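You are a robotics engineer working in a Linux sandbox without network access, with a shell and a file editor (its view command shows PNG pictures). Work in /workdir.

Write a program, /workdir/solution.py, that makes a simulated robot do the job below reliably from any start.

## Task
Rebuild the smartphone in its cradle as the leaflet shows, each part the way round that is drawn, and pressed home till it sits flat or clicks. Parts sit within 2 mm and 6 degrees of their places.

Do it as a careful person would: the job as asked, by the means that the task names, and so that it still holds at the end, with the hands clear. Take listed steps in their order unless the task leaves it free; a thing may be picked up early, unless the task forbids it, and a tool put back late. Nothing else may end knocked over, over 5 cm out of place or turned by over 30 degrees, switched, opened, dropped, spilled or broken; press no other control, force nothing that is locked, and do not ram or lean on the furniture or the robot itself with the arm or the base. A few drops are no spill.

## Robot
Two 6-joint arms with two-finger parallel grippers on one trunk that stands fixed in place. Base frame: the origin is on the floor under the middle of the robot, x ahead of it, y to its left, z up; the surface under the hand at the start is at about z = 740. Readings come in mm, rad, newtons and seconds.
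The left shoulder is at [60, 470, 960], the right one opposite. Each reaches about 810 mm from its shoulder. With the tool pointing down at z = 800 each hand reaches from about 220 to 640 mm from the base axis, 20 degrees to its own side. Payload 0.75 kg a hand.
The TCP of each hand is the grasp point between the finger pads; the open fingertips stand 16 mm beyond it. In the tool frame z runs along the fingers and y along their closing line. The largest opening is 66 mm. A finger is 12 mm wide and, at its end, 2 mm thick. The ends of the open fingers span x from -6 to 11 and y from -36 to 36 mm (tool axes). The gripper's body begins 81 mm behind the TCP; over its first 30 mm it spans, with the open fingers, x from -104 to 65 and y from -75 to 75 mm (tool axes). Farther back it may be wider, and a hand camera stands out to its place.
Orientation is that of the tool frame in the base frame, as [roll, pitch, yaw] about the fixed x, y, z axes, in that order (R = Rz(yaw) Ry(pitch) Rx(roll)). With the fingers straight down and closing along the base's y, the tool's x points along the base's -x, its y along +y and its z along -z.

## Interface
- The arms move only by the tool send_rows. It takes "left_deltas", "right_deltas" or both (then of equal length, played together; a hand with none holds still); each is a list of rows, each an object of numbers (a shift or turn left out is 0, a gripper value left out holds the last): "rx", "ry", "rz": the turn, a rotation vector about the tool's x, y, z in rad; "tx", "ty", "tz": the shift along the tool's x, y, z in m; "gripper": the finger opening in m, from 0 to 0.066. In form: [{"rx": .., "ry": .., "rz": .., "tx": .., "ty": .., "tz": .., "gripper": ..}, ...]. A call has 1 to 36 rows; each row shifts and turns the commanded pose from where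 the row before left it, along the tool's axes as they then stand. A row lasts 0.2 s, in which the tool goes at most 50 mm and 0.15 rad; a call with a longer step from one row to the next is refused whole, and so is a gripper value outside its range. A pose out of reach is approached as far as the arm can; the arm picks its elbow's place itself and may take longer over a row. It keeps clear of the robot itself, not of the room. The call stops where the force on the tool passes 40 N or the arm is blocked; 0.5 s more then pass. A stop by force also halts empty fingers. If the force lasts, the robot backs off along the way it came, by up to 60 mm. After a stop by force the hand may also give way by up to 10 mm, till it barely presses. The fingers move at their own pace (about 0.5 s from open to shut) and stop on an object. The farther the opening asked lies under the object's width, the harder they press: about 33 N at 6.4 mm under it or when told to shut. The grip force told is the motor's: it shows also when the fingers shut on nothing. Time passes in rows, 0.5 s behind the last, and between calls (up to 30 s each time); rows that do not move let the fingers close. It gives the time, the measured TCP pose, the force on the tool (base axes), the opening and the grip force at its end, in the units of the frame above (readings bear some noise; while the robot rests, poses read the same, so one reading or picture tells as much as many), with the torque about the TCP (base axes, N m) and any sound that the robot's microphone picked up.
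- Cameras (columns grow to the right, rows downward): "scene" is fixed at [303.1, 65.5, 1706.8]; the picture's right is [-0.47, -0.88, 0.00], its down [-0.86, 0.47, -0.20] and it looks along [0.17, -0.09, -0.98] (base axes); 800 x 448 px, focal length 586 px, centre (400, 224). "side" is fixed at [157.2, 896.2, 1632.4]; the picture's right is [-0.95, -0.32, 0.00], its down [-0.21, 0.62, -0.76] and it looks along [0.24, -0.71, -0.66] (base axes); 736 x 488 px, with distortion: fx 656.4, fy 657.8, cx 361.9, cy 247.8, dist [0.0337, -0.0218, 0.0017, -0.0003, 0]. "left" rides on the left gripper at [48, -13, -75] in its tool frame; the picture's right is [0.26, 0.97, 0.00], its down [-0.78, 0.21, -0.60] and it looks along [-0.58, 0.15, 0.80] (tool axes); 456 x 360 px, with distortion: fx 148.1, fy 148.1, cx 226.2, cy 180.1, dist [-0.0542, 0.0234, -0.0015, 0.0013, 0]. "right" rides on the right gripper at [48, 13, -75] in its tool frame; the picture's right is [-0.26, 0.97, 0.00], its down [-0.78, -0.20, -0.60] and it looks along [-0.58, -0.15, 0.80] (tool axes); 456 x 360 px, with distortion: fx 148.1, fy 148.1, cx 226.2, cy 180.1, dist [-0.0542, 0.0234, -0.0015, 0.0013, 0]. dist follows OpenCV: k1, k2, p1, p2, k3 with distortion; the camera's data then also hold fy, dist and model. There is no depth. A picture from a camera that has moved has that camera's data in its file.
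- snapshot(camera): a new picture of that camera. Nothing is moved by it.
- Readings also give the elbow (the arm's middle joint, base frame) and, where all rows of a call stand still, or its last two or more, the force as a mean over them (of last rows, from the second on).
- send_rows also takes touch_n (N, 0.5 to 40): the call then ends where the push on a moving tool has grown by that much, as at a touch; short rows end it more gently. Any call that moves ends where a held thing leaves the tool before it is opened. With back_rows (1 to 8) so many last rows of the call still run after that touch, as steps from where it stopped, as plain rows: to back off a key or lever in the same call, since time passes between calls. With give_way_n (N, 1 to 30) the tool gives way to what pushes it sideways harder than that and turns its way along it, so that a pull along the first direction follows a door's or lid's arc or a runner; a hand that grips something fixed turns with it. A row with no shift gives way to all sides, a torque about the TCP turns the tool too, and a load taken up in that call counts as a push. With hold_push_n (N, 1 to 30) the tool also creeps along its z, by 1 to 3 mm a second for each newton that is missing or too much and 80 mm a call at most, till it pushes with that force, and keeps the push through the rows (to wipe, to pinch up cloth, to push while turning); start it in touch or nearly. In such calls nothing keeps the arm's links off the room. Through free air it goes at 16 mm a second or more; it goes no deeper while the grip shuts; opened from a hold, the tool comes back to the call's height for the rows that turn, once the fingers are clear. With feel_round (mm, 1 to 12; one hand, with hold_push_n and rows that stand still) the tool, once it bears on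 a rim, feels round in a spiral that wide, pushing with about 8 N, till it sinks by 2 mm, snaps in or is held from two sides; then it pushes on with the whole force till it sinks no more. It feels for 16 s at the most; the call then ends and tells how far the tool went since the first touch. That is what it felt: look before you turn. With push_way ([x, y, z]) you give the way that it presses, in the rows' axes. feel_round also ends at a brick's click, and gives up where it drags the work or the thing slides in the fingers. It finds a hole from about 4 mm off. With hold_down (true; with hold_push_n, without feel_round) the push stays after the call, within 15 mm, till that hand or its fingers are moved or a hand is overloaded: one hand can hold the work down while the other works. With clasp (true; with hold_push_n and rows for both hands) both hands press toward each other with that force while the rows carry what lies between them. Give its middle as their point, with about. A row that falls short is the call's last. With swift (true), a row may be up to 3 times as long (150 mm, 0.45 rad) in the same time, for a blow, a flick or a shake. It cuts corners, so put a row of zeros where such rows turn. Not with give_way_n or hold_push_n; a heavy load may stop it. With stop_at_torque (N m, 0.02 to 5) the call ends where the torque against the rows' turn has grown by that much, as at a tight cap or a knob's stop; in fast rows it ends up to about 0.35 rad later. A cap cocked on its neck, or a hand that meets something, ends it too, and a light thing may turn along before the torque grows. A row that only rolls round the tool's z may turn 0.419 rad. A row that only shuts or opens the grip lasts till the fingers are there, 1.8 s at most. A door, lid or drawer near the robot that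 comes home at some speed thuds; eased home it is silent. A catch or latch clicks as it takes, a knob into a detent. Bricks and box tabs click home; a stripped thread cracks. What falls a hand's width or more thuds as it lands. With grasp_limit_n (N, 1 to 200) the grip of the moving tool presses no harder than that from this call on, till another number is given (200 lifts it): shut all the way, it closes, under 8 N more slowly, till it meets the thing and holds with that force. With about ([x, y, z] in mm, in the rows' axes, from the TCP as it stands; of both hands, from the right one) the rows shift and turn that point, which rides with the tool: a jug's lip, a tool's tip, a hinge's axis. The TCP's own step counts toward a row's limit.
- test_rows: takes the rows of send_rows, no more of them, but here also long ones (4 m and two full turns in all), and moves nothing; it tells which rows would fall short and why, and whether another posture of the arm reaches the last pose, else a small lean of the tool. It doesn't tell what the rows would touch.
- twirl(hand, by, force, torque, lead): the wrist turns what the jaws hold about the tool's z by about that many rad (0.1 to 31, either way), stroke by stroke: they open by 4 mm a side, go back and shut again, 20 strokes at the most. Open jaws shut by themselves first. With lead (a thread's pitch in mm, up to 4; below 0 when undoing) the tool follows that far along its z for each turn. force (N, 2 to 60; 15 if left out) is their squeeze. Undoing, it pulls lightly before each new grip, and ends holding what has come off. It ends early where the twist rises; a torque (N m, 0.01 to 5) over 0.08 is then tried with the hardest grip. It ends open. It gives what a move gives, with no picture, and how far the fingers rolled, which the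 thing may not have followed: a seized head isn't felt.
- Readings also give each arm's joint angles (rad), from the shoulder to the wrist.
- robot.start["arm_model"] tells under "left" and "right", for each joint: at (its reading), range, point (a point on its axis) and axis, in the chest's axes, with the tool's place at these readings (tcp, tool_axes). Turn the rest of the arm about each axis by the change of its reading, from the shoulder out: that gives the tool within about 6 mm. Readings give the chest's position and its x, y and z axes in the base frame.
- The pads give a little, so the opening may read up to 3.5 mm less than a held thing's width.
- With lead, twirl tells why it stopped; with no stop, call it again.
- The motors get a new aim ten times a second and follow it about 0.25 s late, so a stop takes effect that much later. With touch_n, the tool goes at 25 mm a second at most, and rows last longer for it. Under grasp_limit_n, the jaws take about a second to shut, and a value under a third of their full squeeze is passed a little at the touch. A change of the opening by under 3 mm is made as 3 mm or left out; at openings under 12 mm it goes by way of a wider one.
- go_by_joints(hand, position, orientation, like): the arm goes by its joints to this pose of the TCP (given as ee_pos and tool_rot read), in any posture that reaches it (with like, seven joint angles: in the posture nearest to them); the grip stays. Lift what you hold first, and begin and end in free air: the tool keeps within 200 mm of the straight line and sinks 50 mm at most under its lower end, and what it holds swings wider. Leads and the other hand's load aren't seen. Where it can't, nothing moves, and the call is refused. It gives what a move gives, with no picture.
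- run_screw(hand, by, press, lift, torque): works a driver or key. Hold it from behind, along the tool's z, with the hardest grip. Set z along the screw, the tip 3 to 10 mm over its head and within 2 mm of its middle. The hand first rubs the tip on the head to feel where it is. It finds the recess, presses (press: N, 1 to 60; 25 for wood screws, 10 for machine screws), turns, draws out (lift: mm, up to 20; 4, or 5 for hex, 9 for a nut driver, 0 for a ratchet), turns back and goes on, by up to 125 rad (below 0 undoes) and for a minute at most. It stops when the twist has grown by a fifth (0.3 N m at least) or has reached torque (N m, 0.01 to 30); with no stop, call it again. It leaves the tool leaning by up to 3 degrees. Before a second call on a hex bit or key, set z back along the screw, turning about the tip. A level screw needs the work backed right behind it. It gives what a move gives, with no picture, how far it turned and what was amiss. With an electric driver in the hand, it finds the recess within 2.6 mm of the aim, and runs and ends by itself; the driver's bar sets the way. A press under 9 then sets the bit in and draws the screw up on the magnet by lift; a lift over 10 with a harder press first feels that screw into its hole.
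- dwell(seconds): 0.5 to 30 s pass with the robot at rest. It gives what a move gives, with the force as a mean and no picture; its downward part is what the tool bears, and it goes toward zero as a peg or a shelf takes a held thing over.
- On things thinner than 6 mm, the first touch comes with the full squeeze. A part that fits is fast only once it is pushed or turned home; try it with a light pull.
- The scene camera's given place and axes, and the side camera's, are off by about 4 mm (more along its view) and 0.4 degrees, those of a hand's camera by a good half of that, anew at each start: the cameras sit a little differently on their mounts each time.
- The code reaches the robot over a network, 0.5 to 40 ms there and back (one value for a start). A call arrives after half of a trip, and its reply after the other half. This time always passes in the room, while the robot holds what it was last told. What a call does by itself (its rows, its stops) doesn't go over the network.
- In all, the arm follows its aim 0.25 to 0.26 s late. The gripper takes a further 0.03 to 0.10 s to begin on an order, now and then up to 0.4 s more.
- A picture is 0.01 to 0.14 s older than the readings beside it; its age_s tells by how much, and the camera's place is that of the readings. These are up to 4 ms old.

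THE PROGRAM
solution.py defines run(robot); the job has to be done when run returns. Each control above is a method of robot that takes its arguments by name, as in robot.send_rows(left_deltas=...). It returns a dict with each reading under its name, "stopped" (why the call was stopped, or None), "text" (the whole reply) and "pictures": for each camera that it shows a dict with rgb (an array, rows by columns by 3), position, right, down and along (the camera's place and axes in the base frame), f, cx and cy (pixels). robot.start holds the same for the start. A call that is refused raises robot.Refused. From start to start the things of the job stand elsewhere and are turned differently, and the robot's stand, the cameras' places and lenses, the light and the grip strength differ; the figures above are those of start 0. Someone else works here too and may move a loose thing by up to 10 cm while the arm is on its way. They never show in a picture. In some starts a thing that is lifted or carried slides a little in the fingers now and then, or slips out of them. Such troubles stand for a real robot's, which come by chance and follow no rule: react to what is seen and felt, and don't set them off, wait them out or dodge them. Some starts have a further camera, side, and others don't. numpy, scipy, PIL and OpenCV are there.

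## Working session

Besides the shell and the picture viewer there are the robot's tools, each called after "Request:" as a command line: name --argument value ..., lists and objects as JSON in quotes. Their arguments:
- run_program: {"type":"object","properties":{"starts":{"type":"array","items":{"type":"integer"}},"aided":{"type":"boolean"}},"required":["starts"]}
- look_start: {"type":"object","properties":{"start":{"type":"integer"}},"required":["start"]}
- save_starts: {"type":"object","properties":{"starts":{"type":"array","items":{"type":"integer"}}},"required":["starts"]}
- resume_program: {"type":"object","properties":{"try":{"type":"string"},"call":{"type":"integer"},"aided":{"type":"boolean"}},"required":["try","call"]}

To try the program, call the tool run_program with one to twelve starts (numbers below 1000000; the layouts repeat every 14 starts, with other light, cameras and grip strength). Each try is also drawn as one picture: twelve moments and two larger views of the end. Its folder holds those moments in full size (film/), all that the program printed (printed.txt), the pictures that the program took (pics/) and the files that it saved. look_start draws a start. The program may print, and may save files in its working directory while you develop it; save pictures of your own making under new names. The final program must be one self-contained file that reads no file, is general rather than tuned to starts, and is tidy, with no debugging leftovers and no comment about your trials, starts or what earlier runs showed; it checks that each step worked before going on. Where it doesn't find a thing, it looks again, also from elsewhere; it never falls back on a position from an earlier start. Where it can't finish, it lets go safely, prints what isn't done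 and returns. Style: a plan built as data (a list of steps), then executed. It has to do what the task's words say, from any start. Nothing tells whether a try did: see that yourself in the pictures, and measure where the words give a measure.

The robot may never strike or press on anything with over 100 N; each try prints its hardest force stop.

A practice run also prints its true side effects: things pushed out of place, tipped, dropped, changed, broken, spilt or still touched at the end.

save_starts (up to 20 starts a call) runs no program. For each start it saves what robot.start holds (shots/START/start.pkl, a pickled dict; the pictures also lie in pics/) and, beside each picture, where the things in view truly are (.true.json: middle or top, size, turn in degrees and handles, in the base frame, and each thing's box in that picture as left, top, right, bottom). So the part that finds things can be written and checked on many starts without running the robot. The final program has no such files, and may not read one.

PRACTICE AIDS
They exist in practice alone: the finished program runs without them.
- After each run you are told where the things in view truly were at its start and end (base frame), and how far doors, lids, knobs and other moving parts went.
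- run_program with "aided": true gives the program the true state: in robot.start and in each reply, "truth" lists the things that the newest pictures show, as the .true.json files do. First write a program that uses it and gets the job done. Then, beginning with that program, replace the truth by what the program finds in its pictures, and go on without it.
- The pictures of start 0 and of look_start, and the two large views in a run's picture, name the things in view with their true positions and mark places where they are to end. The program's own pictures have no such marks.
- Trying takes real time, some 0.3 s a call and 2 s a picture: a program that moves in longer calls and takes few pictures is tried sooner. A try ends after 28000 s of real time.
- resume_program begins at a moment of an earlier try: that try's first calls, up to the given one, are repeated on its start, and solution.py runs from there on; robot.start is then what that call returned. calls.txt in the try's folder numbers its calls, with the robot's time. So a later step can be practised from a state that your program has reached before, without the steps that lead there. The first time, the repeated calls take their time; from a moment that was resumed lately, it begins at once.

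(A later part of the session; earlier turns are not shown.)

View /workdir/tmp/a.png

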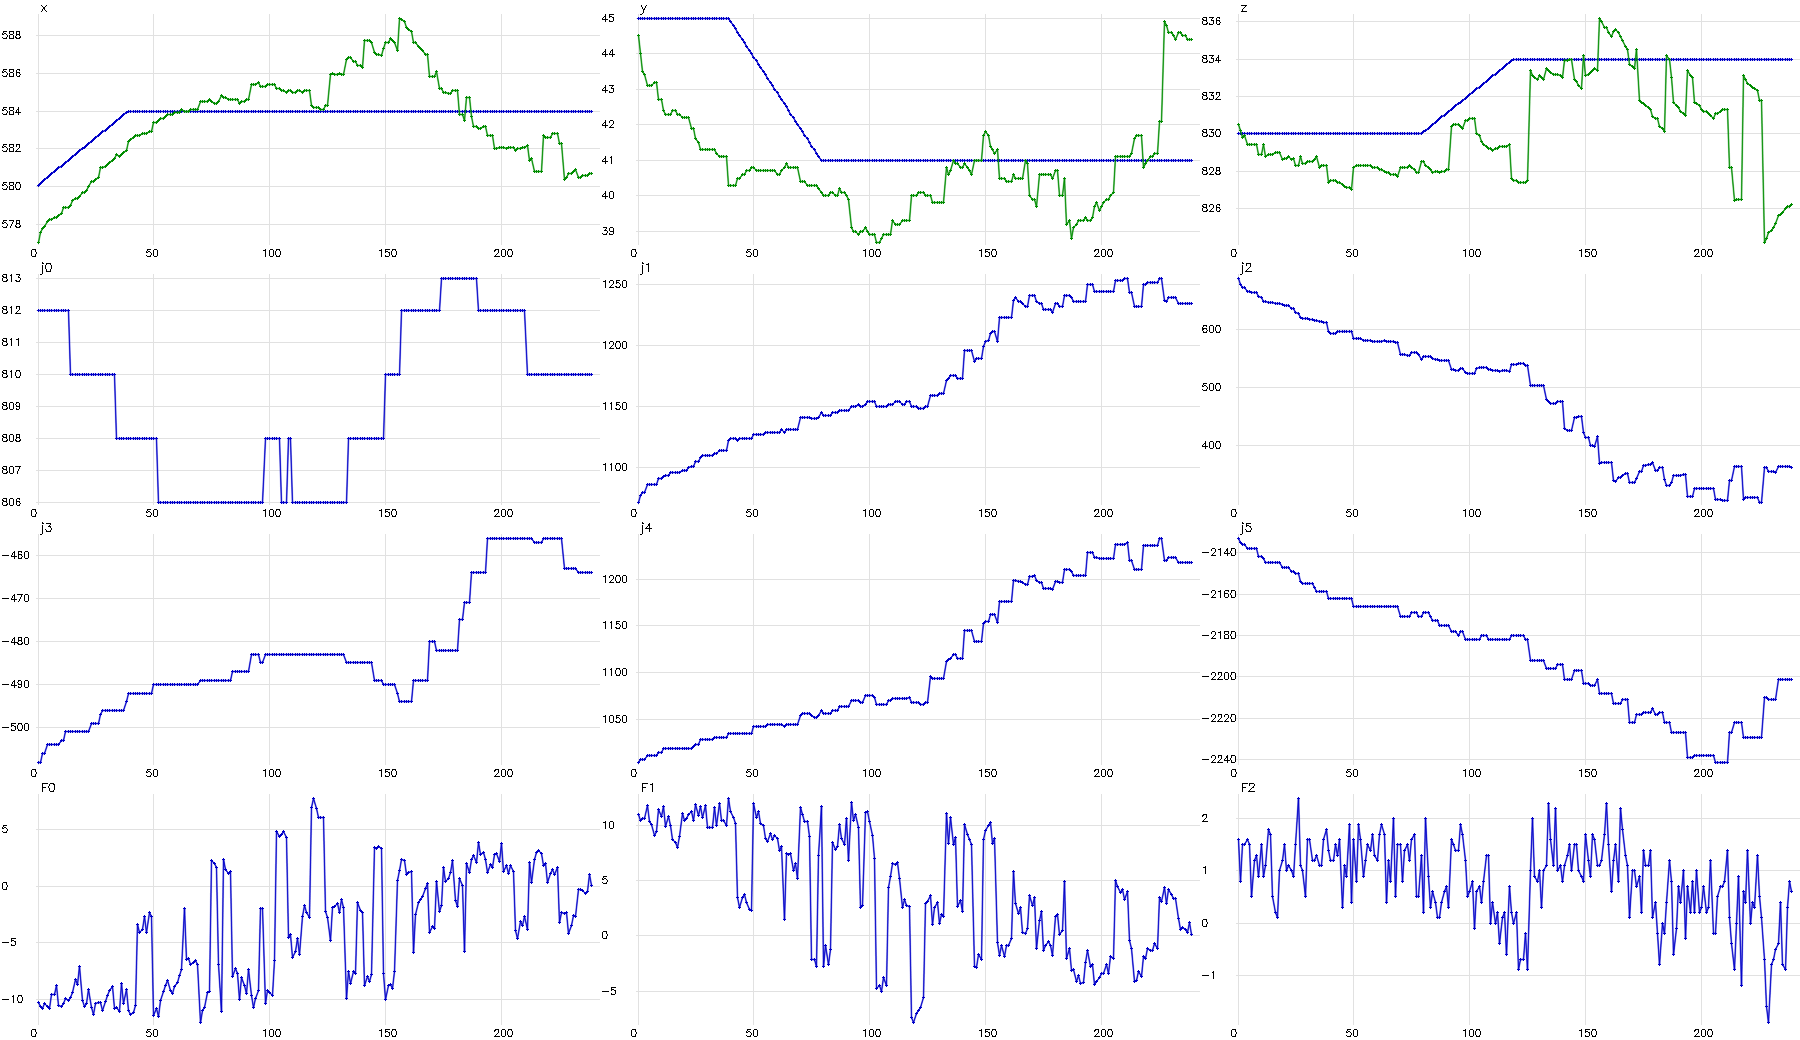

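```bash
cd /workdir; ls; ls dev runs; cat dev/vis.py
```

```text
dev
pics
runs
shots
solution.py
start0
tmp
dev:
__pycache__
arm0.py
base.py
cam.py
dbg.py
geo.py
kin.py
model.py
plot.py
vis.py

runs:
002_start5
003_start0
004_start14
005_start14
006_start14
007_start14
008_start14
009_start14
import os
os.environ['OPENBLAS_NUM_THREADS']='1'
import numpy as np, cv2
from scipy import ndimage
from scipy.spatial.transform import Rotation
cv2.setNumThreads(1)

def turn(v):
    return cv2.Rodrigues(np.asarray(v, float))[0]

def rotvec(R):
    return Rotation.from_matrix(R).as_rotvec()

def frame(R=None, p=(0, 0, 0)):
    T = np.eye(4)
    if R is not None:
        T[:3, :3] = R
    T[:3, 3] = p
    return T

def flat(x=0., y=0., z=0., yaw=0.):
    return frame(turn([0, 0, yaw]), (x, y, z))

def twist(d):
    return frame(turn(d[3:]), d[:3])

def untwist(T):
    return np.r_[T[:3, 3], rotvec(T[:3, :3])]

def inv(T):
    return frame(T[:3, :3].T, -T[:3, :3].T @ T[:3, 3])

def carry(T, X):
    return np.asarray(X, float) @ T[:3, :3].T + T[:3, 3]

def heading(T):
    return np.arctan2(T[1, 0], T[0, 0])

def rect(lx, ly, x=0., y=0., r=0.):
    corners = [(1, 1), (-1, 1), (-1, -1), (1, -1)]
    arc = np.linspace(0, np.pi / 2, 4 if r > 1.6 else 2) if r else [0.]
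    return np.array([(x + a * (lx / 2 - r) + r * np.cos(t + i * np.pi / 2), y + b * (ly / 2 - r) + r * np.sin(t + i * np.pi / 2))
                     for i, (a, b) in enumerate(corners) for t in arc])

def disc(d, x=0., y=0.):
    t = np.arange(14) * np.pi / 7
    return np.c_[x + .508 * d * np.cos(t), y + .508 * d * np.sin(t)]

def lift(ring, z):
    return np.c_[ring, np.full(len(ring), float(z))]

def decal(ring, z, paint):
    return [(lift(ring, z), paint)]

def solid(low, high, paint, side=None):
    faces = [(high, paint)]
    for i in range(len(low)):
        j = (i + 1) % len(low)
        out = np.cross(low[j] - low[i], high[i] - low[i])
        way = int(np.round(np.arctan2(out[1], out[0]) / (np.pi / 2) + .01)) % 4
        faces.append((np.array([low[i], low[j], high[j], high[i]]), f"{side or paint}|{way}"))
    return faces

def prism(ring, z0, z1, paint, side=None):
    return solid(lift(ring, z0), lift(ring, z1), paint, side)

class Shape:
    def __init__(self, faces):
        self.paints = [p for _, p in faces]
        self.v = np.vstack([r for r, _ in faces])
        self.first = np.cumsum([0] + [len(r) for r, _ in faces])
        self.next = np.arange(len(self.v)) + 1
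        self.next[self.first[1:] - 1] = self.first[:-1]
        n = np.add.reduceat(np.cross(self.v, self.v[self.next]), self.first[:-1])
        self.n = n / np.maximum(np.linalg.norm(n, axis=1), 1e-9)[:, None]

def raster(bodies, x0, y0, pitch, w, h):
    """bodies: (shape, pose in camera). Returns paint index, body index, inverse depth, paints."""
    xs = (x0 + pitch * np.arange(w)).astype(np.float32)
    ys = (y0 + pitch * np.arange(h)).astype(np.float32)
    near = np.zeros((h, w), np.float32)
    face = np.zeros((h, w), np.int16)
    drawn = [('?', -1)]
    for b, (s, T) in enumerate(bodies):
        v, n, first = carry(T, s.v), s.n @ T[:3, :3].T, s.first[:-1]
        d = np.sum(n * v[first], 1)
        uv = (v[:, :2] / np.maximum(v[:, 2:], 1e-3) - (x0, y0)) / pitch
        lo = np.clip(np.ceil(np.minimum.reduceat(uv, first)), 0, (w, h)).astype(int)
        hi = np.clip(np.floor(np.maximum.reduceat(uv, first)) + 1, 0, (w, h)).astype(int)
        behind = np.minimum.reduceat(v[:, 2], first) < 1
        lo[behind], hi[behind] = 0, (w, h)
        edge = np.cross(v[s.next], v)
        edge[np.abs(edge[:, 0]) < 1e-9, 0] = 1e-9
        slope, offset, left = -edge[:, 1:2] / edge[:, :1], -edge[:, 2:] / edge[:, :1], edge[:, :1] > 0
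        seen = (d < -1e-3) & (hi > lo).all(1) & (np.maximum.reduceat(v[:, 2], first) > 1)
        plane = (n / np.minimum(d, -1e-3)[:, None]).astype(np.float32)
        for f in np.flatnonzero(seen):
            e = slice(s.first[f], s.first[f + 1])
            box = slice(lo[f, 1], hi[f, 1]), slice(lo[f, 0], hi[f, 0])
            x, y = xs[box[1]], ys[box[0]]
            cut = slope[e] * y + offset[e]
            a = np.where(left[e], cut, -1e9).max(0).astype(np.float32)[:, None]
            c = np.where(left[e], 1e9, cut).min(0).astype(np.float32)[:, None]
            depth = (plane[f, 1] * y + plane[f, 2])[:, None] + plane[f, 0] * x
            front = (x >= a) & (x <= c) & (depth > near[box])
            np.copyto(near[box], depth, where=front)
            np.copyto(face[box], len(drawn), where=front)
            drawn.append((s.paints[f], b))
    return face, near, drawn

YCC = np.array([[.299, .587, .114], [-.169, -.331, .5], [.5, -.419, -.081]], np.float32) * 1.7

class Picture:
    def __init__(self, p):
        self.rgb = p['rgb'].astype(np.float32) @ YCC.T
        self.f = np.array([p['f'], p.get('fy', p['f'])])
        self.c = np.array([p['cx'], p['cy']])
        self.dist = p.get('dist', (0, 0, 0, 0, 0))
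        U, _, V = np.linalg.svd(np.array([p['right'], p['down'], p['along']], float).T)
        self.pose = frame(U @ V, p['position'])
        self.size = np.array(self.rgb.shape[1::-1])
        self.blurred = {}
        self.blur = 0.7

    def pixels(self, X):
        x, y = X[..., 0] / X[..., 2], X[..., 1] / X[..., 2]
        k1, k2, p1, p2, _ = self.dist
        r2 = np.minimum(x * x + y * y, 6)
        g = 1 + r2 * (k1 + k2 * r2)
        return (self.f[0] * (x * g + 2 * p1 * x * y + p2 * (r2 + 2 * x * x)) + self.c[0],
                self.f[1] * (y * g + p1 * (r2 + 2 * y * y) + 2 * p2 * x * y) + self.c[1])

    def sample(self, X, step):
        if step not in self.blurred:
            self.blurred[step] = cv2.GaussianBlur(self.rgb, (0, 0), .8 * np.sqrt(step * step - 1)) if step > 1 else self.rgb
        u, v = (a.astype(np.float32) for a in self.pixels(X))
        h, w = self.rgb.shape[:2]
        inside = (u > 1) & (u < w - 2) & (v > 1) & (v < h - 2)
        u, v = (np.resize(a, (len(X) // 256 + 1, 256)) for a in (u, v))
        return cv2.remap(self.blurred[step], u, v, cv2.INTER_CUBIC, borderMode=cv2.BORDER_REPLICATE).reshape(-1, 3)[:len(X)], inside

PAINTS = {}
def paint_colour(name):
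    base, _, way = name.partition('|')
    return YCC @ np.array(PAINTS[base], np.float32) * (.72 if way else 1)

def smooth(a, s):
    return cv2.GaussianBlur(a, (0, 0), s)

def grow(mask, by):
    return cv2.dilate(mask.astype(np.uint8), cv2.getStructuringElement(cv2.MORPH_ELLIPSE, (2 * by + 1,) * 2)) > 0

class Template:
    """The model as the camera should see it, kept for the pixels near the edges of the moving bodies."""
    def __init__(self, pic, moving, still, step, window=None, S=3):
        self.pic, self.step = pic, step
        self.pitch = pitch = step / pic.f[0]
        pts = np.vstack([carry(T, s.v) for s, T in moving]) if window is None else window
        uv = pts[:, :2] / np.maximum(pts[:, 2:], 5)
        self.lo = lo = np.maximum(uv.min(0) - 6 * pitch, -pic.c / pic.f)
        hi = np.minimum(uv.max(0) + 6 * pitch, (pic.size - pic.c) / pic.f)
        w, h = np.ceil((hi - lo) / pitch).astype(int)
        self.size, self.count, self.empty = (h, w), 0, True
        if min(w, h) < 8:
            return
        face, near, drawn = raster(moving + still, *(lo - pitch * (S - 1) / (2 * S)), pitch / S, w * S, h * S)
        self.names = sorted({p for p, _ in drawn} - {'?'})
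        index = {p: i + 1 for i, p in enumerate(self.names)}
        label = np.array([index.get(p, 0) for p, _ in drawn], np.uint8)[face]
        mine = np.array([0 <= b < len(moving) for _, b in drawn])[face]

        def pooled(mask):
            return cv2.resize(mask.view(np.uint8) * 255, (w, h), interpolation=cv2.INTER_AREA) > 0

        square = np.ones((3, 3), np.uint8)
        own = cv2.dilate(near * mine, square)
        edges = pooled((cv2.dilate(label, square) != cv2.erode(label, square)) & (own > 0))
        covered = pooled(~mine & (own > 0) & (near > own * 1.012))
        blur = pic.blur if step == 1 else .8
        reach = int(1.5 + 1.5 * blur)
        self.known = ~grow(pooled(label == 0), reach) & ~grow(covered, reach)
        self.known[[0, 1, -2, -1]] = self.known[:, [0, 1, -2, -1]] = False
        band = grow(edges, reach + 2) & self.known
        self.core = grow(edges, reach)[band]
        self.at = np.nonzero(band)
        mid = slice(S // 2, None, S)
        self.label, self.mine = label[mid, mid], mine[mid, mid]
        if self.core.sum() < 20:
            return
        self.empty = False
        nearest = cv2.dilate(own[mid, mid], np.ones((2 * reach + 5,) * 2, np.uint8))
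        depth = 1 / np.maximum(np.where(self.mine, cv2.dilate(own[mid, mid], square), nearest)[band], 1e-4)
        self.X = np.c_[lo[0] + pitch * self.at[1], lo[1] + pitch * self.at[0], np.ones(len(depth))] * depth[:, None]
        slot = np.full((h, w), -1)
        slot[band] = np.arange(len(depth))
        columns, kept = [], []
        for name, box in zip(self.names, ndimage.find_objects(label)):
            if box is None:
                continue
            y, x = (slice(max(b.start // S - reach - 2, 0), min(b.stop // S + reach + 3, n)) for b, n in zip(box, (h, w)))
            rows = slot[y, x]
            if rows.max() >= 0:
                part = (label[y.start * S:y.stop * S, x.start * S:x.stop * S] == index[name]).astype(np.float32)
                cover = smooth(cv2.resize(part, rows.shape[::-1], interpolation=cv2.INTER_AREA), blur)
                column = np.zeros((2, len(depth)), np.float32)
                column[:, rows[rows >= 0]] = cover[rows >= 0], (smooth(cover, .9) if step == 1 else cover)[rows >= 0]
                columns.append(column)
                kept.append(name)
        self.cover, self.soft = np.stack(columns, 2)
        self.palette = np.array([(0, 0, 0)] + [paint_colour(p) for p in self.names], np.float32)
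        self.kept = kept
        self.colours = self.start = np.array([paint_colour(p) for p in kept])
        self.beside = [np.where(k < 0, slot[band], k) for k in (slot[self.at[0] + dy, self.at[1] + dx] for dy, dx in ((0, 1), (0, -1), (1, 0), (-1, 0)))]
        self.trust = np.ones(len(depth), np.float32)

    def paint(self, colours):
        return np.hstack([self.cover @ colours[:, :1], self.soft @ colours[:, 1:]])

    def local_sum(self, values, spread):
        sheet = np.zeros(self.size + values.shape[1:], np.float32)
        sheet[self.at] = values
        return (smooth(sheet, spread) if spread < 2 else cv2.blur(cv2.blur(sheet, (int(2.4 * spread) | 1,) * 2), (int(2.4 * spread) | 1,) * 2))[self.at]

    def explain(self, D, free):
        """What is left of the picture once light and paints are fitted, with the moving bodies shifted by D."""
        image, self.inside = self.pic.sample(carry(D, self.X), self.step)
        t = self.inside * (self.trust + .02)
        sums = self.local_sum(np.c_[t * image[:, 0], t * (self.cover @ self.colours[:, 0])], 5) + 1e-2
        gain = sums[:, 0] / sums[:, 1]
        level = (t @ image[:, 0] + 1) / (t @ (self.cover @ self.start[:, 0]) + 1)
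        image /= (np.clip(gain * (t.sum() + 1e-6) / (t @ gain + 1e-6), .3, 3) * level)[:, None]
        if free:
            ridge, fitted = 1.5 / free, []
            for M, c in ((self.cover, slice(0, 1)), (self.soft, slice(1, 3))):
                Mw = M * t[:, None]
                fitted.append(np.linalg.solve(Mw.T @ M + ridge * np.eye(M.shape[1]), Mw.T @ image[:, c] + ridge * self.start[:, c]))
            self.colours = np.hstack(fitted).astype(np.float32)
        self.image, self.model = image, self.paint(self.colours)
        return image - self.model

    def normal_equations(self, D, anchor, free, scale):
        r = self.explain(D, free)
        east, west, south, north = (self.model[k] for k in self.beside)
        gx, gy = (east - west) / 2, (south - north) / 2
        g2 = (gx * gx + gy * gy).sum(1)
        use = self.core & self.inside & (g2 > 12)
        bend = (east + west + south + north - 4 * self.model)[:, 0] * use
        self.softer = float((self.trust * bend) @ r[:, 0] / ((self.trust * bend) @ bend + 1e3))
        r[:, 0] -= self.softer * bend
        near = self.local_sum(np.c_[(r * r).sum(1), g2], .8)
        self.trust = (1 / (1 + near[:, 0] / (3 * scale ** 2 + .5 * near[:, 1]))).astype(np.float32)
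        X, t, gx, gy, r = self.X[use], self.trust[use] / (1 + g2[use] / 2500), gx[use], gy[use], r[use]
        P = X - anchor[:3, 3]
        flows = []
        for axis in (0, 1):
            d = np.zeros_like(X)
            d[:, axis], d[:, 2] = 1, -X[:, axis] / X[:, 2]
            d /= self.pitch * X[:, 2:]
            flows.append(np.hstack([d @ anchor[:3, :3], np.cross(P, d) @ anchor[:3, :3]]))
        U, V = flows
        self.last = use, t, U, V, gx, gy, r
        xx, xy, yy = ((t * (a * b).sum(1))[:, None] for a, b in ((gx, gx), (gx, gy), (gy, gy)))
        A = U.T @ (xx * U + xy * V) + V.T @ (xy * U + yy * V)
        b = -(U.T @ (t * (gx * r).sum(1)) + V.T @ (t * (gy * r).sum(1)))
        self.count = len(X)
        noise = 8 * max(t @ (r * r).sum(1) / (t.sum() + 1e-6), 30)
        return A / noise, b / noise

    def likeness(self):
        """Correlation of the fine structure of picture and model."""
        if self.empty:
            return 0.
        w = self.inside[:, None].astype(np.float32)
        weight = self.local_sum(w[:, 0], 2.5)[:, None] + 1e-3
        a, b = ((m - self.local_sum(m * w, 2.5) / weight) * w * self.core[:, None] for m in (self.image, self.paint((self.start + self.colours) / 2)))
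        return float((a * b).sum() / np.sqrt((a * a).sum() * (b * b).sum() + 1e-6))

def align(pic, moving, still, anchor, sigma, steps=(3, 1.7, 1, 1), window=None, start=None):
    """Shifts the moving bodies, as one, till they match the picture. All poses are in the camera's frame.
    anchor: frame in which the shift is counted; sigma: its expected size. Returns the shift, its information and the last template."""
    prior = np.diag(1 / np.square(sigma)) if np.ndim(sigma) == 1 else np.linalg.inv(sigma)
    shift = np.eye(4) if start is None else start
    A = np.zeros((6, 6))
    for step in steps:
        now = anchor @ shift
        D0 = now @ inv(anchor)
        tpl = Template(pic, [(s, D0 @ T) for s, T in moving], still, step, None if window is None else carry(D0, window), S=3 if step == 1 else 2)
        if tpl.empty:
            continue
        local = np.eye(4)
        for i in range(9):
            A, b = tpl.normal_equations(now @ local @ inv(now), now, free=(1 if i else .05) if step == 1 else .03 * (i > 2), scale=8 if step == 1 else 16)
            d = np.linalg.solve(A + prior, b - prior @ untwist(shift @ local))
            local = local @ twist(d)
            if i > 1 and d @ A @ d < .1:
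                break
        shift = shift @ local
    return shift, A, tpl
```

```bash
cd /workdir; cat dev/model.py; cat dev/arm0.py; cat dev/base.py
```

```text
from vis import *
PAINTS.update(table=(100,135,155), mat=(185,182,165), plate=(58,60,62), nest=(180,178,160), yellow=(195,155,40), screw=(190,190,185),
  black=(22,22,22), metal=(125,127,125), pad=(102,104,102), glass=(30,30,32), finger=(24,24,22))
G=dict(fz=4.4, bh=1.45, bt=1.0, bl=4., clr=.3, padm=1.0, fr=6., fl=136., fw=60., ribx=65., ribl=23.6, ribt=1., ribh=2.6,
  tx0=-9.6, tx1=10.5, tw=13.,
  main_x=54.,main_y=19.5,wide_x=55.,wide_y=3.,ear_x=56.,ear_y=-17.5,board_x=32.,board_y=0.,bat_x=-11.2,bat_y=0.,
  loud_x=-51.2,loud_y=15.6,sock_x=-51.2,sock_y=-5.6,vib_x=-51.2,vib_y=-21.2)
SIZE=dict(main=(14,14,7),wide=(12,12,6),ear=(10,18,5),board=(24,53,4),bat=(56,53,5),loud=(18,22,5),sock=(18,14,5),vib=(16,11,5),shield=(18,24,3),reader=(14,17,3),bcov=(24,55,1.5),scov=(18,55,1.5))
def brackets(x,y,lx,ly,z0,z1,t,l,paint):
    F=[]
    for a in(-1,1):
        for b in(-1,1):
            F+=prism(rect(l,t,x+a*(lx/2+t-l/2),y+b*(ly+t)/2),z0,z1,paint)
            F+=prism(rect(t,l,x+a*(lx+t)/2,y+b*(ly/2+t-l/2)),z0,z1,paint)
    return F
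def tri(x0,x1,w): return np.array([(x1,0),(x0,w),(x0,-w)],float)
def frame_shape(G):
    z=G['fz']
    F=prism(rect(G['fl'],G['fw'],r=G['fr']),0,z,'metal')
    for k in 'main wide ear board bat loud sock vib'.split():
        lx,ly,_=SIZE[k]; x,y=G[k+'_x'],G[k+'_y']
        F+=decal(rect(lx-2*G['padm'],ly-2*G['padm'],x,y),z+.02,'pad')
        F+=brackets(x,y,lx+2*G['clr'],ly+2*G['clr'],z,z+G['bh'],G['bt'],G['bl'],'black')
    for a in(-1,1): F+=prism(rect(G['ribt'],G['ribl'],a*G['ribx']),z,z+G['ribh'],'black')
    F+=decal(tri(G['tx0'],G['tx1'],G['tw']),z+.04,'yellow')
    return Shape(F)
TABLE=Shape(decal(rect(450,1100,530,0),740,'table'))
def mat_shape(lx,ly): return Shape(prism(rect(lx,ly,r=10),-6,0,'mat'))
from scipy.spatial import ConvexHull
def hull(P,paint):
    P=np.array(P,float); H=ConvexHull(P); F=[]
    for s,e in zip(H.simplices,H.equations):
        r=P[s]
        F.append((r if np.cross(r[1]-r[0],r[2]-r[0])@e[:3]>0 else r[::-1],paint))
    return F
PAINTS.update(beyond=(150,150,150))
FG=dict(xf=7.7,zf=16.6,xb=-2.2,zb=16.6,y0=0.1,t=1.4,xf2=15.,xb2=-12.25,yi=2.8,yo=12.95,xo=15.2,lx=0.,ly=0.,lz=0.,rx=0.,ry=0.,rz=0.)
def finger_shape(G,w,off=(0,0,0),mask=True):
    F=[]
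    for s in(-1,1):
        m=lambda P:np.array(P,float)*(1,s,1)+(0,s*w/2,0)+off
        F+=hull(m([(G['xf'],G['y0'],G['zf']),(G['xb'],G['y0'],G['zb']),(G['xf'],G['y0']+G['t'],G['zf']),(G['xb'],G['y0']+G['t'],G['zb']),
           (G['xf2'],G['yi'],-15),(G['xb2'],G['yi'],-15),(G['xo'],G['yo'],-15),(G['xb2']+4,G['yo'],-15)]),'finger')
        if mask: F+=hull(m([(15.5,2.5,-14),(-13,2.5,-14),(15.5,13,-14),(-10,13,-14),(24,4.5,-44),(24,24,-44),(27,5.5,-54),(27,25,-54),(-28,6,-55),(-28,25,-55),(24,6,-72),(24,26,-72),(-28,7,-72),(-28,26,-72)]),'?')
    return Shape(F)
BEYOND=Shape(decal(rect(4000,4000)[::-1],400,'beyond'))
MOUNT={'left':frame(turn(np.radians([-31.17,-23.98,72.43])),(47.6,-12.7,-74.6)),'right':frame(turn(np.radians([-25.71,-33.37,100.79])),(47.6,12.7,-74.6))}
def grey(p):
    pic=Picture(p); pic.rgb[...,1:]=0; return pic

CG=dict(pl=175.6,pw=99.4,pr=4.8,sx=81.1,sy=43.1,sd=7.,sd2=3.,ctx0=-14.1,ctx1=16.,ctw=18.,stx0=72.,stx1=86.4,stw=10.3,nx0=44.1,nx1=73.1,nw=70.,nh=11.3,gh=2.8,gh2=3.9,gt=3.4,gt2=.8,gx=68.4,gy=30.4,gl=18.,gl2=17.7)
def cradle_shape(G):
    F=prism(rect(G['pl'],G['pw'],r=G['pr']),-6,0,'plate')
    F+=decal(tri(G['ctx0'],G['ctx1'],G['ctw']),.02,'yellow2')+decal(tri(G['stx0'],G['stx1'],G['stw']),.02,'yellow2')
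    z=G['nh']
    for a in(-1,1):
        F+=prism(rect(G['nx1']-G['nx0'],G['nw'],a*(G['nx0']+G['nx1'])/2,r=1.5),0,z,'nest')
        for b in(-1,1):
            F+=decal(disc(G['sd'],a*G['sx'],b*G['sy']),.02,'screw')+decal(disc(G['sd2'],a*G['sx'],b*G['sy']),.04,'plate')
            for t0,t1,z0,z1 in((G['gt'],G['gt'],0,G['gh']),(G['gt'],G['gt2'],G['gh'],G['gh2'])):
                r1=lambda t:rect(t,G['gl'],a*(G['gx']+G['gt']-t/2),b*(G['gy']-G['gl']/2))
                r2=lambda t:rect(G['gl2']+G['gt'],t,a*(G['gx']-G['gl2']/2+G['gt']/2),b*(G['gy']+G['gt']-t/2))
                for r in(r1,r2): F+=solid(lift(r(t0),z+z0),lift(r(t1),z+z1),'guide','guide%d'%(z0>0))
    return Shape(F)
PAINTS.update(yellow2=(160,125,30),guide=(180,178,160),guide0=(170,168,150),guide1=(200,198,180),
  maincam=(190,150,45),widecam=(40,40,38),ring=(170,168,160),lens=(28,28,28),iris=(45,55,125),red=(160,45,35),slot=(48,42,40),
  speaker=(45,45,45),rim=(170,170,168),cone=(88,88,86),blue=(45,90,150),tin=(170,168,158),chip=(45,45,45),white=(205,200,185),
  silver=(165,163,155),orange=(145,72,32),copper=(175,108,55),dot=(70,50,35),gold=(195,160,60),green=(42,100,58),clip=(120,135,115),
  greycover=(115,115,113),blackcover=(46,44,42),cell=(50,50,48),band=(175,142,35),teal=(48,122,105),island=(55,57,55),stand=(150,147,132))
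PG=dict(main_h=7.,main_r=11.6,main_r2=10.,main_r3=4.5,wide_h=6.,wide_r=10.2,wide_r2=8.5,wide_r3=3.8,ear_h=5.,ear_a=3.6,ear_b=12.4,
  loud_h=5.,loud_a=13.,loud_b=17.,loud_c=8.6,loud_d=12.6,sock_h=5.,sock_a=9.,sock_b=9.,sock_x=-3.5,sock_cx=4.8,sock_cy=3.,vib_h=5.,vib_a=11.,vib_b=5.6,
  shield_h=3.,shield_a=4.,shield_b=7.2,reader_h=3.,reader_a=8.2,reader_b=10.,bcov_h=1.5,bcov_x=6.3,bcov_y=14.2,bcov_l=18.5,bcov_w=1.8,scov_h=1.5,scov_x=4.6,scov_y=14.,scov_l=18.5,scov_w=1.8,
  board_h=3.,board_bh=1.,board_sy=11.7,board_ry=-14.3,board_t=1.,board_l=4.,board_clr=.3,board_c1x=1.,board_c1y=14.7,board_c2x=3.,board_c2y=4.9,board_gy=2.25,board_gx=3.6,
  bat_h=5.,bat_x=22.3,bat_a=9.5,bat_b=51.,back_h=9.,back_ix=54.,back_iy=11.7,back_il=17.5,back_iw=33.,back_d1=13.,back_d2=11.,back_y1=19.5,back_y2=3.,back_x1=54.,back_x2=54.,back_r=6.)
for k,(a,b,c) in SIZE.items(): PG[k+'_L']=float(a); PG[k+'_W']=float(b)
PG.update(back_L=136.,back_W=60.)
def part_faces(k,P=PG):
    h=P[k+'_h']; g=lambda n:P[k+'_'+n]
    body=dict(main='maincam',wide='widecam',ear='red',loud='speaker',sock='blue',vib='silver',shield='copper',reader='white',bcov='greycover',scov='blackcover',board='green',bat='cell',back='teal')[k]
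    F=prism(rect(g('L'),g('W'),r=g('r') if k=='back' else 1. if 'cov' in k else 0),0,h,body); D=[]
    if k in('main','wide'): D=[(disc(g('r')),'ring'),(disc(g('r2')),'lens'),(disc(g('r3')),'iris')]
    if k=='ear': D=[(rect(g('a'),g('b'),r=1.2),'slot')]
    if k=='loud': D=[(rect(g('a'),g('b'),r=2.5),'rim'),(rect(g('c'),g('d'),r=2),'cone')]
    if k=='sock': D=[(rect(g('a'),g('b'),g('x')),'tin'),(rect(4,4,g('cx'),g('cy')),'chip'),(rect(1.2,2.4,5.8,-3.5),'tin'),(rect(1.2,2.4,3.3,-3.5),'tin')]
    if k=='vib': D=[(rect(g('a'),g('b')),'orange')]
    if k=='shield': D=[(disc(1.4,a*g('a'),b*g('b')),'dot') for a in(-1,1) for b in(-1,0,1)]
    if k=='reader': D=[(rect(g('a'),g('b'),r=1),'gold'),(rect(g('a'),.4),'dot')]
    if 'cov' in k: D=[(rect(g('w'),g('l'),a*g('x'),-a*g('y')),'gold') for a in(-1,1)]
    if k=='board':
        D=[(rect(9,9,g('c1x'),g('c1y')),'chip'),(rect(6,5,g('c2x'),g('c2y')),'chip'),(rect(2.2,1.2,-3.9,7.9),'white'),(rect(1.2,2.2,-3.9,4.9),'white')]
        D+=[(rect(1.8,3,a*g('gx'),g('ry')+b*g('gy')),'gold') for a in(-1,0,1) for b in(-1,1)]
        F+=brackets(0,g('sy'),18+2*g('clr'),24+2*g('clr'),h,h+g('bh'),g('t'),g('l'),'clip')+brackets(0,g('ry'),14+2*g('clr'),17+2*g('clr'),h,h+g('bh'),g('t'),g('l'),'black')
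    if k=='bat': D=[(rect(g('a'),g('b'),g('x')),'band'),(rect(35,43,-6),'?')]
    if k=='back': D=[(rect(g('il'),g('iw'),g('ix'),g('iy'),r=4),'island'),(disc(g('d1'),g('x1'),g('y1')),'ring'),(disc(g('d1')-2.4,g('x1'),g('y1')),'lens'),(disc(g('d2'),g('x2'),g('y2')),'ring'),(disc(g('d2')-2.4,g('x2'),g('y2')),'lens'),(rect(5,28,-42),'?')]
    for i,(r,p) in enumerate(D): F+=decal(r,h+.01*(i+1),p)
    return F
TRUE=dict(main='main camera',wide='wide camera',ear='earpiece',loud='loudspeaker',sock='charging socket block',vib='vibration unit',shield='chip shield',reader='card reader',bcov='board cover',scov='speaker cover',board='main board',bat='flat battery pack',back='back cover',frame='screen frame')
ON_MAT=dict(main=(85,62),wide=(85,0),ear=(85,-62),loud=(30,62),sock=(30,0),vib=(30,-62),shield=(-25,35),reader=(-25,-35),bcov=(-82,45),scov=(-82,-45),board=(-85,-45),bat=(-85,45),frame=(52,-45))
MODULES=list(ON_MAT)[:10]
def moved(F,T): return [(carry(T,r),p) for r,p in F]
PG.update(mat_h=6.,mat_L=230.,mat_W=190.,mat_r=10.,ped=.6,ped_m=0.)
def module_mat(P):
    F=prism(rect(P['mat_L'],P['mat_W'],r=P['mat_r']),-6,P['mat_h']-6,'mat')
    for k in MODULES:
        x,y=ON_MAT[k]; x+=P.get(k+'_ox',0); y+=P.get(k+'_oy',0)
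        F+=prism(rect(P[k+'_L']*P['ped'],P[k+'_W']*P['ped'],x,y),0,7,'stand')+moved(part_faces(k,P),flat(x,y,7))
    return Shape(F)
def fingers(l,off=None):
    h=l['cam']; return (finger_shape(FG,l['read'][h+'_grip_width'],{'left':(-.2,.5,1.9),'right':(.4,1.6,-1.2)}[h]),inv(MOUNT[h]))
from vis import *
UPPER=(59.55,300.);FORE=300.;HAND=199.7
TOOL=frame(np.array([[0,0,1.],[0,1,0],[-1,0,0]]),(HAND,0,0))
LINKS=[(0,0,0),(0,0,0),(UPPER[0],0,UPPER[1]),(FORE,0,0),(0,0,0),(0,0,0)]
AXES=np.eye(3)[[2,1,1,0,1,0]]
def fk(q,side,jac=False):
    T=frame(None,(60,470*side,960)); P=[];A=[]
    for i in range(6):
        T=T@frame(turn(AXES[i]*(q[i]-(np.pi/2 if i==2 else 0))),LINKS[i]); P.append(T[:3,3]); A.append(T[:3,:3]@AXES[i])
    T=T@TOOL
    if not jac: return T
    P,A=np.array(P),np.array(A)
    return T,np.vstack([np.cross(A,T[:3,3]-P).T,A.T]),P,A
def joints(r,h):
    q=np.array(r[h+'_joint angles'])[[0,1,3,4,5,6]]
    return q*([-1,1,1,-1,1,-1] if h=='left' else 1)
SIDE={'left':1,'right':-1}
def readpose(r,h): return frame(Rotation.from_euler('xyz',r[h+'_tool_rot']).as_matrix(),r[h+'_ee_pos'])
import numpy as np, pickle, time, os
from scipy.spatial.transform import Rotation as Rot
np.set_printoptions(precision=2, suppress=True, linewidth=200)
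def pose(r,h):
    return np.array(r[h+'_ee_pos'],float), Rot.from_euler('xyz',r[h+'_tool_rot']).as_matrix()
def down(yaw=0.0,pitch=0.0):
    return Rot.from_euler('z',yaw,degrees=True).as_matrix()@Rot.from_euler('y',-pitch,degrees=True).as_matrix()@np.diag([-1.,1,-1])
def rows(p0,R0,p1,R1,step=40,astep=0.12):
    rv=Rot.from_matrix(R0.T@R1).as_rotvec()
    n=max(1,int(np.ceil(max(np.linalg.norm(p1-p0)/step,np.linalg.norm(rv)/astep))))
    out=[];R=R0
    for i in range(n):
        t=R.T@((p1-p0)/n)/1000
        out.append(dict(tx=t[0],ty=t[1],tz=t[2],rx=rv[0]/n,ry=rv[1]/n,rz=rv[2]/n))
        R=R@Rot.from_rotvec(rv/n).as_matrix()
    return out
class H:
    def __init__(s,robot,h):
        s.robot,s.h=robot,h; s.r=robot.start; s.p,s.R=pose(s.r,h); s.log=[]
    def send(s,rw,**k):
        s.r=s.robot.send_rows(**{s.h+'_deltas':rw},**k); return s.r
    def go(s,p,R,settle=2,step=40,**k):
        p=np.array(p,float)
        rw=rows(s.p,s.R,p,R,step)+[{}]*settle
        for i in range(0,len(rw),36): s.send(rw[i:i+36],**k)
        s.p,s.R=p,R
        s.show('go')
    def show(s,tag):
        r=s.r;h=s.h
        p,R=pose(r,h)
        print(tag,h,r['time_s'],s.p,p-s.p,np.degrees(Rot.from_matrix(R@s.R.T).as_rotvec()),r[h+'_wrist_force'],r['stopped'])
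    def snap(s,tag,cam=None):
        cam=cam or s.h
        r=s.robot.snapshot(camera=cam)
        s.log.append(dict(tag=tag,cam=cam,pic=r['pictures'][cam],read={k:v for k,v in s.r.items() if k not in('pictures',)},cmd=(s.p,s.R),truth=r.get('truth')))
        return r['pictures'][cam]
from kin import *
def row(A,B):
    D=np.linalg.inv(A)@B; t=D[:3,3]/1000; v=Rot.from_matrix(D[:3,:3]).as_rotvec()
    return dict(tx=t[0],ty=t[1],tz=t[2],rx=v[0],ry=v[1],rz=v[2])
class J(H):
    def __init__(s,robot,h):
        H.__init__(s,robot,h); s.k=Kin(robot.start,h); s.qc=s.k.read(s.r,h); s.q=s.qc.copy(); s.data=[]
    def path(s,qs,hold=0,**k):
        Ts=[s.k.fk(q) for q in [s.qc]+list(qs)]
        rw=[row(a,b) for a,b in zip(Ts,Ts[1:])]+[{}]*hold
        for i in range(0,len(rw),36): s.send(rw[i:i+36],**k)
        s.qc=np.array(qs[-1]); s.q=s.k.read(s.r,s.h); s.p,s.R=Ts[-1][:3,3],Ts[-1][:3,:3]
        s.data.append(dict(qc=s.qc,q=s.q,r={k:v for k,v in s.r.items() if k not in('pictures','truth')}))
    def goq(s,q,hold=2,step=35,**k):
        n=1
        while True:
            qs=[s.qc+(q-s.qc)*(i+1)/n for i in range(n)]
            Ts=[s.k.fk(x) for x in [s.qc]+qs]
            rw=[row(a,b) for a,b in zip(Ts,Ts[1:])]
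            if all(np.linalg.norm([r['tx'],r['ty'],r['tz']])<step/1000 and np.linalg.norm([r['rx'],r['ry'],r['rz']])<0.14 for r in rw): break
            n+=1
        s.path(qs,hold,**k)
    def goT(s,p,R,seed=None,**k):
        q,e=s.k.ik(T_(R,np.array(p,float)),s.qc if seed is None else seed)
        if e>0.5: print('IK short',p,e); return False
        s.goq(q,**k); return True
```

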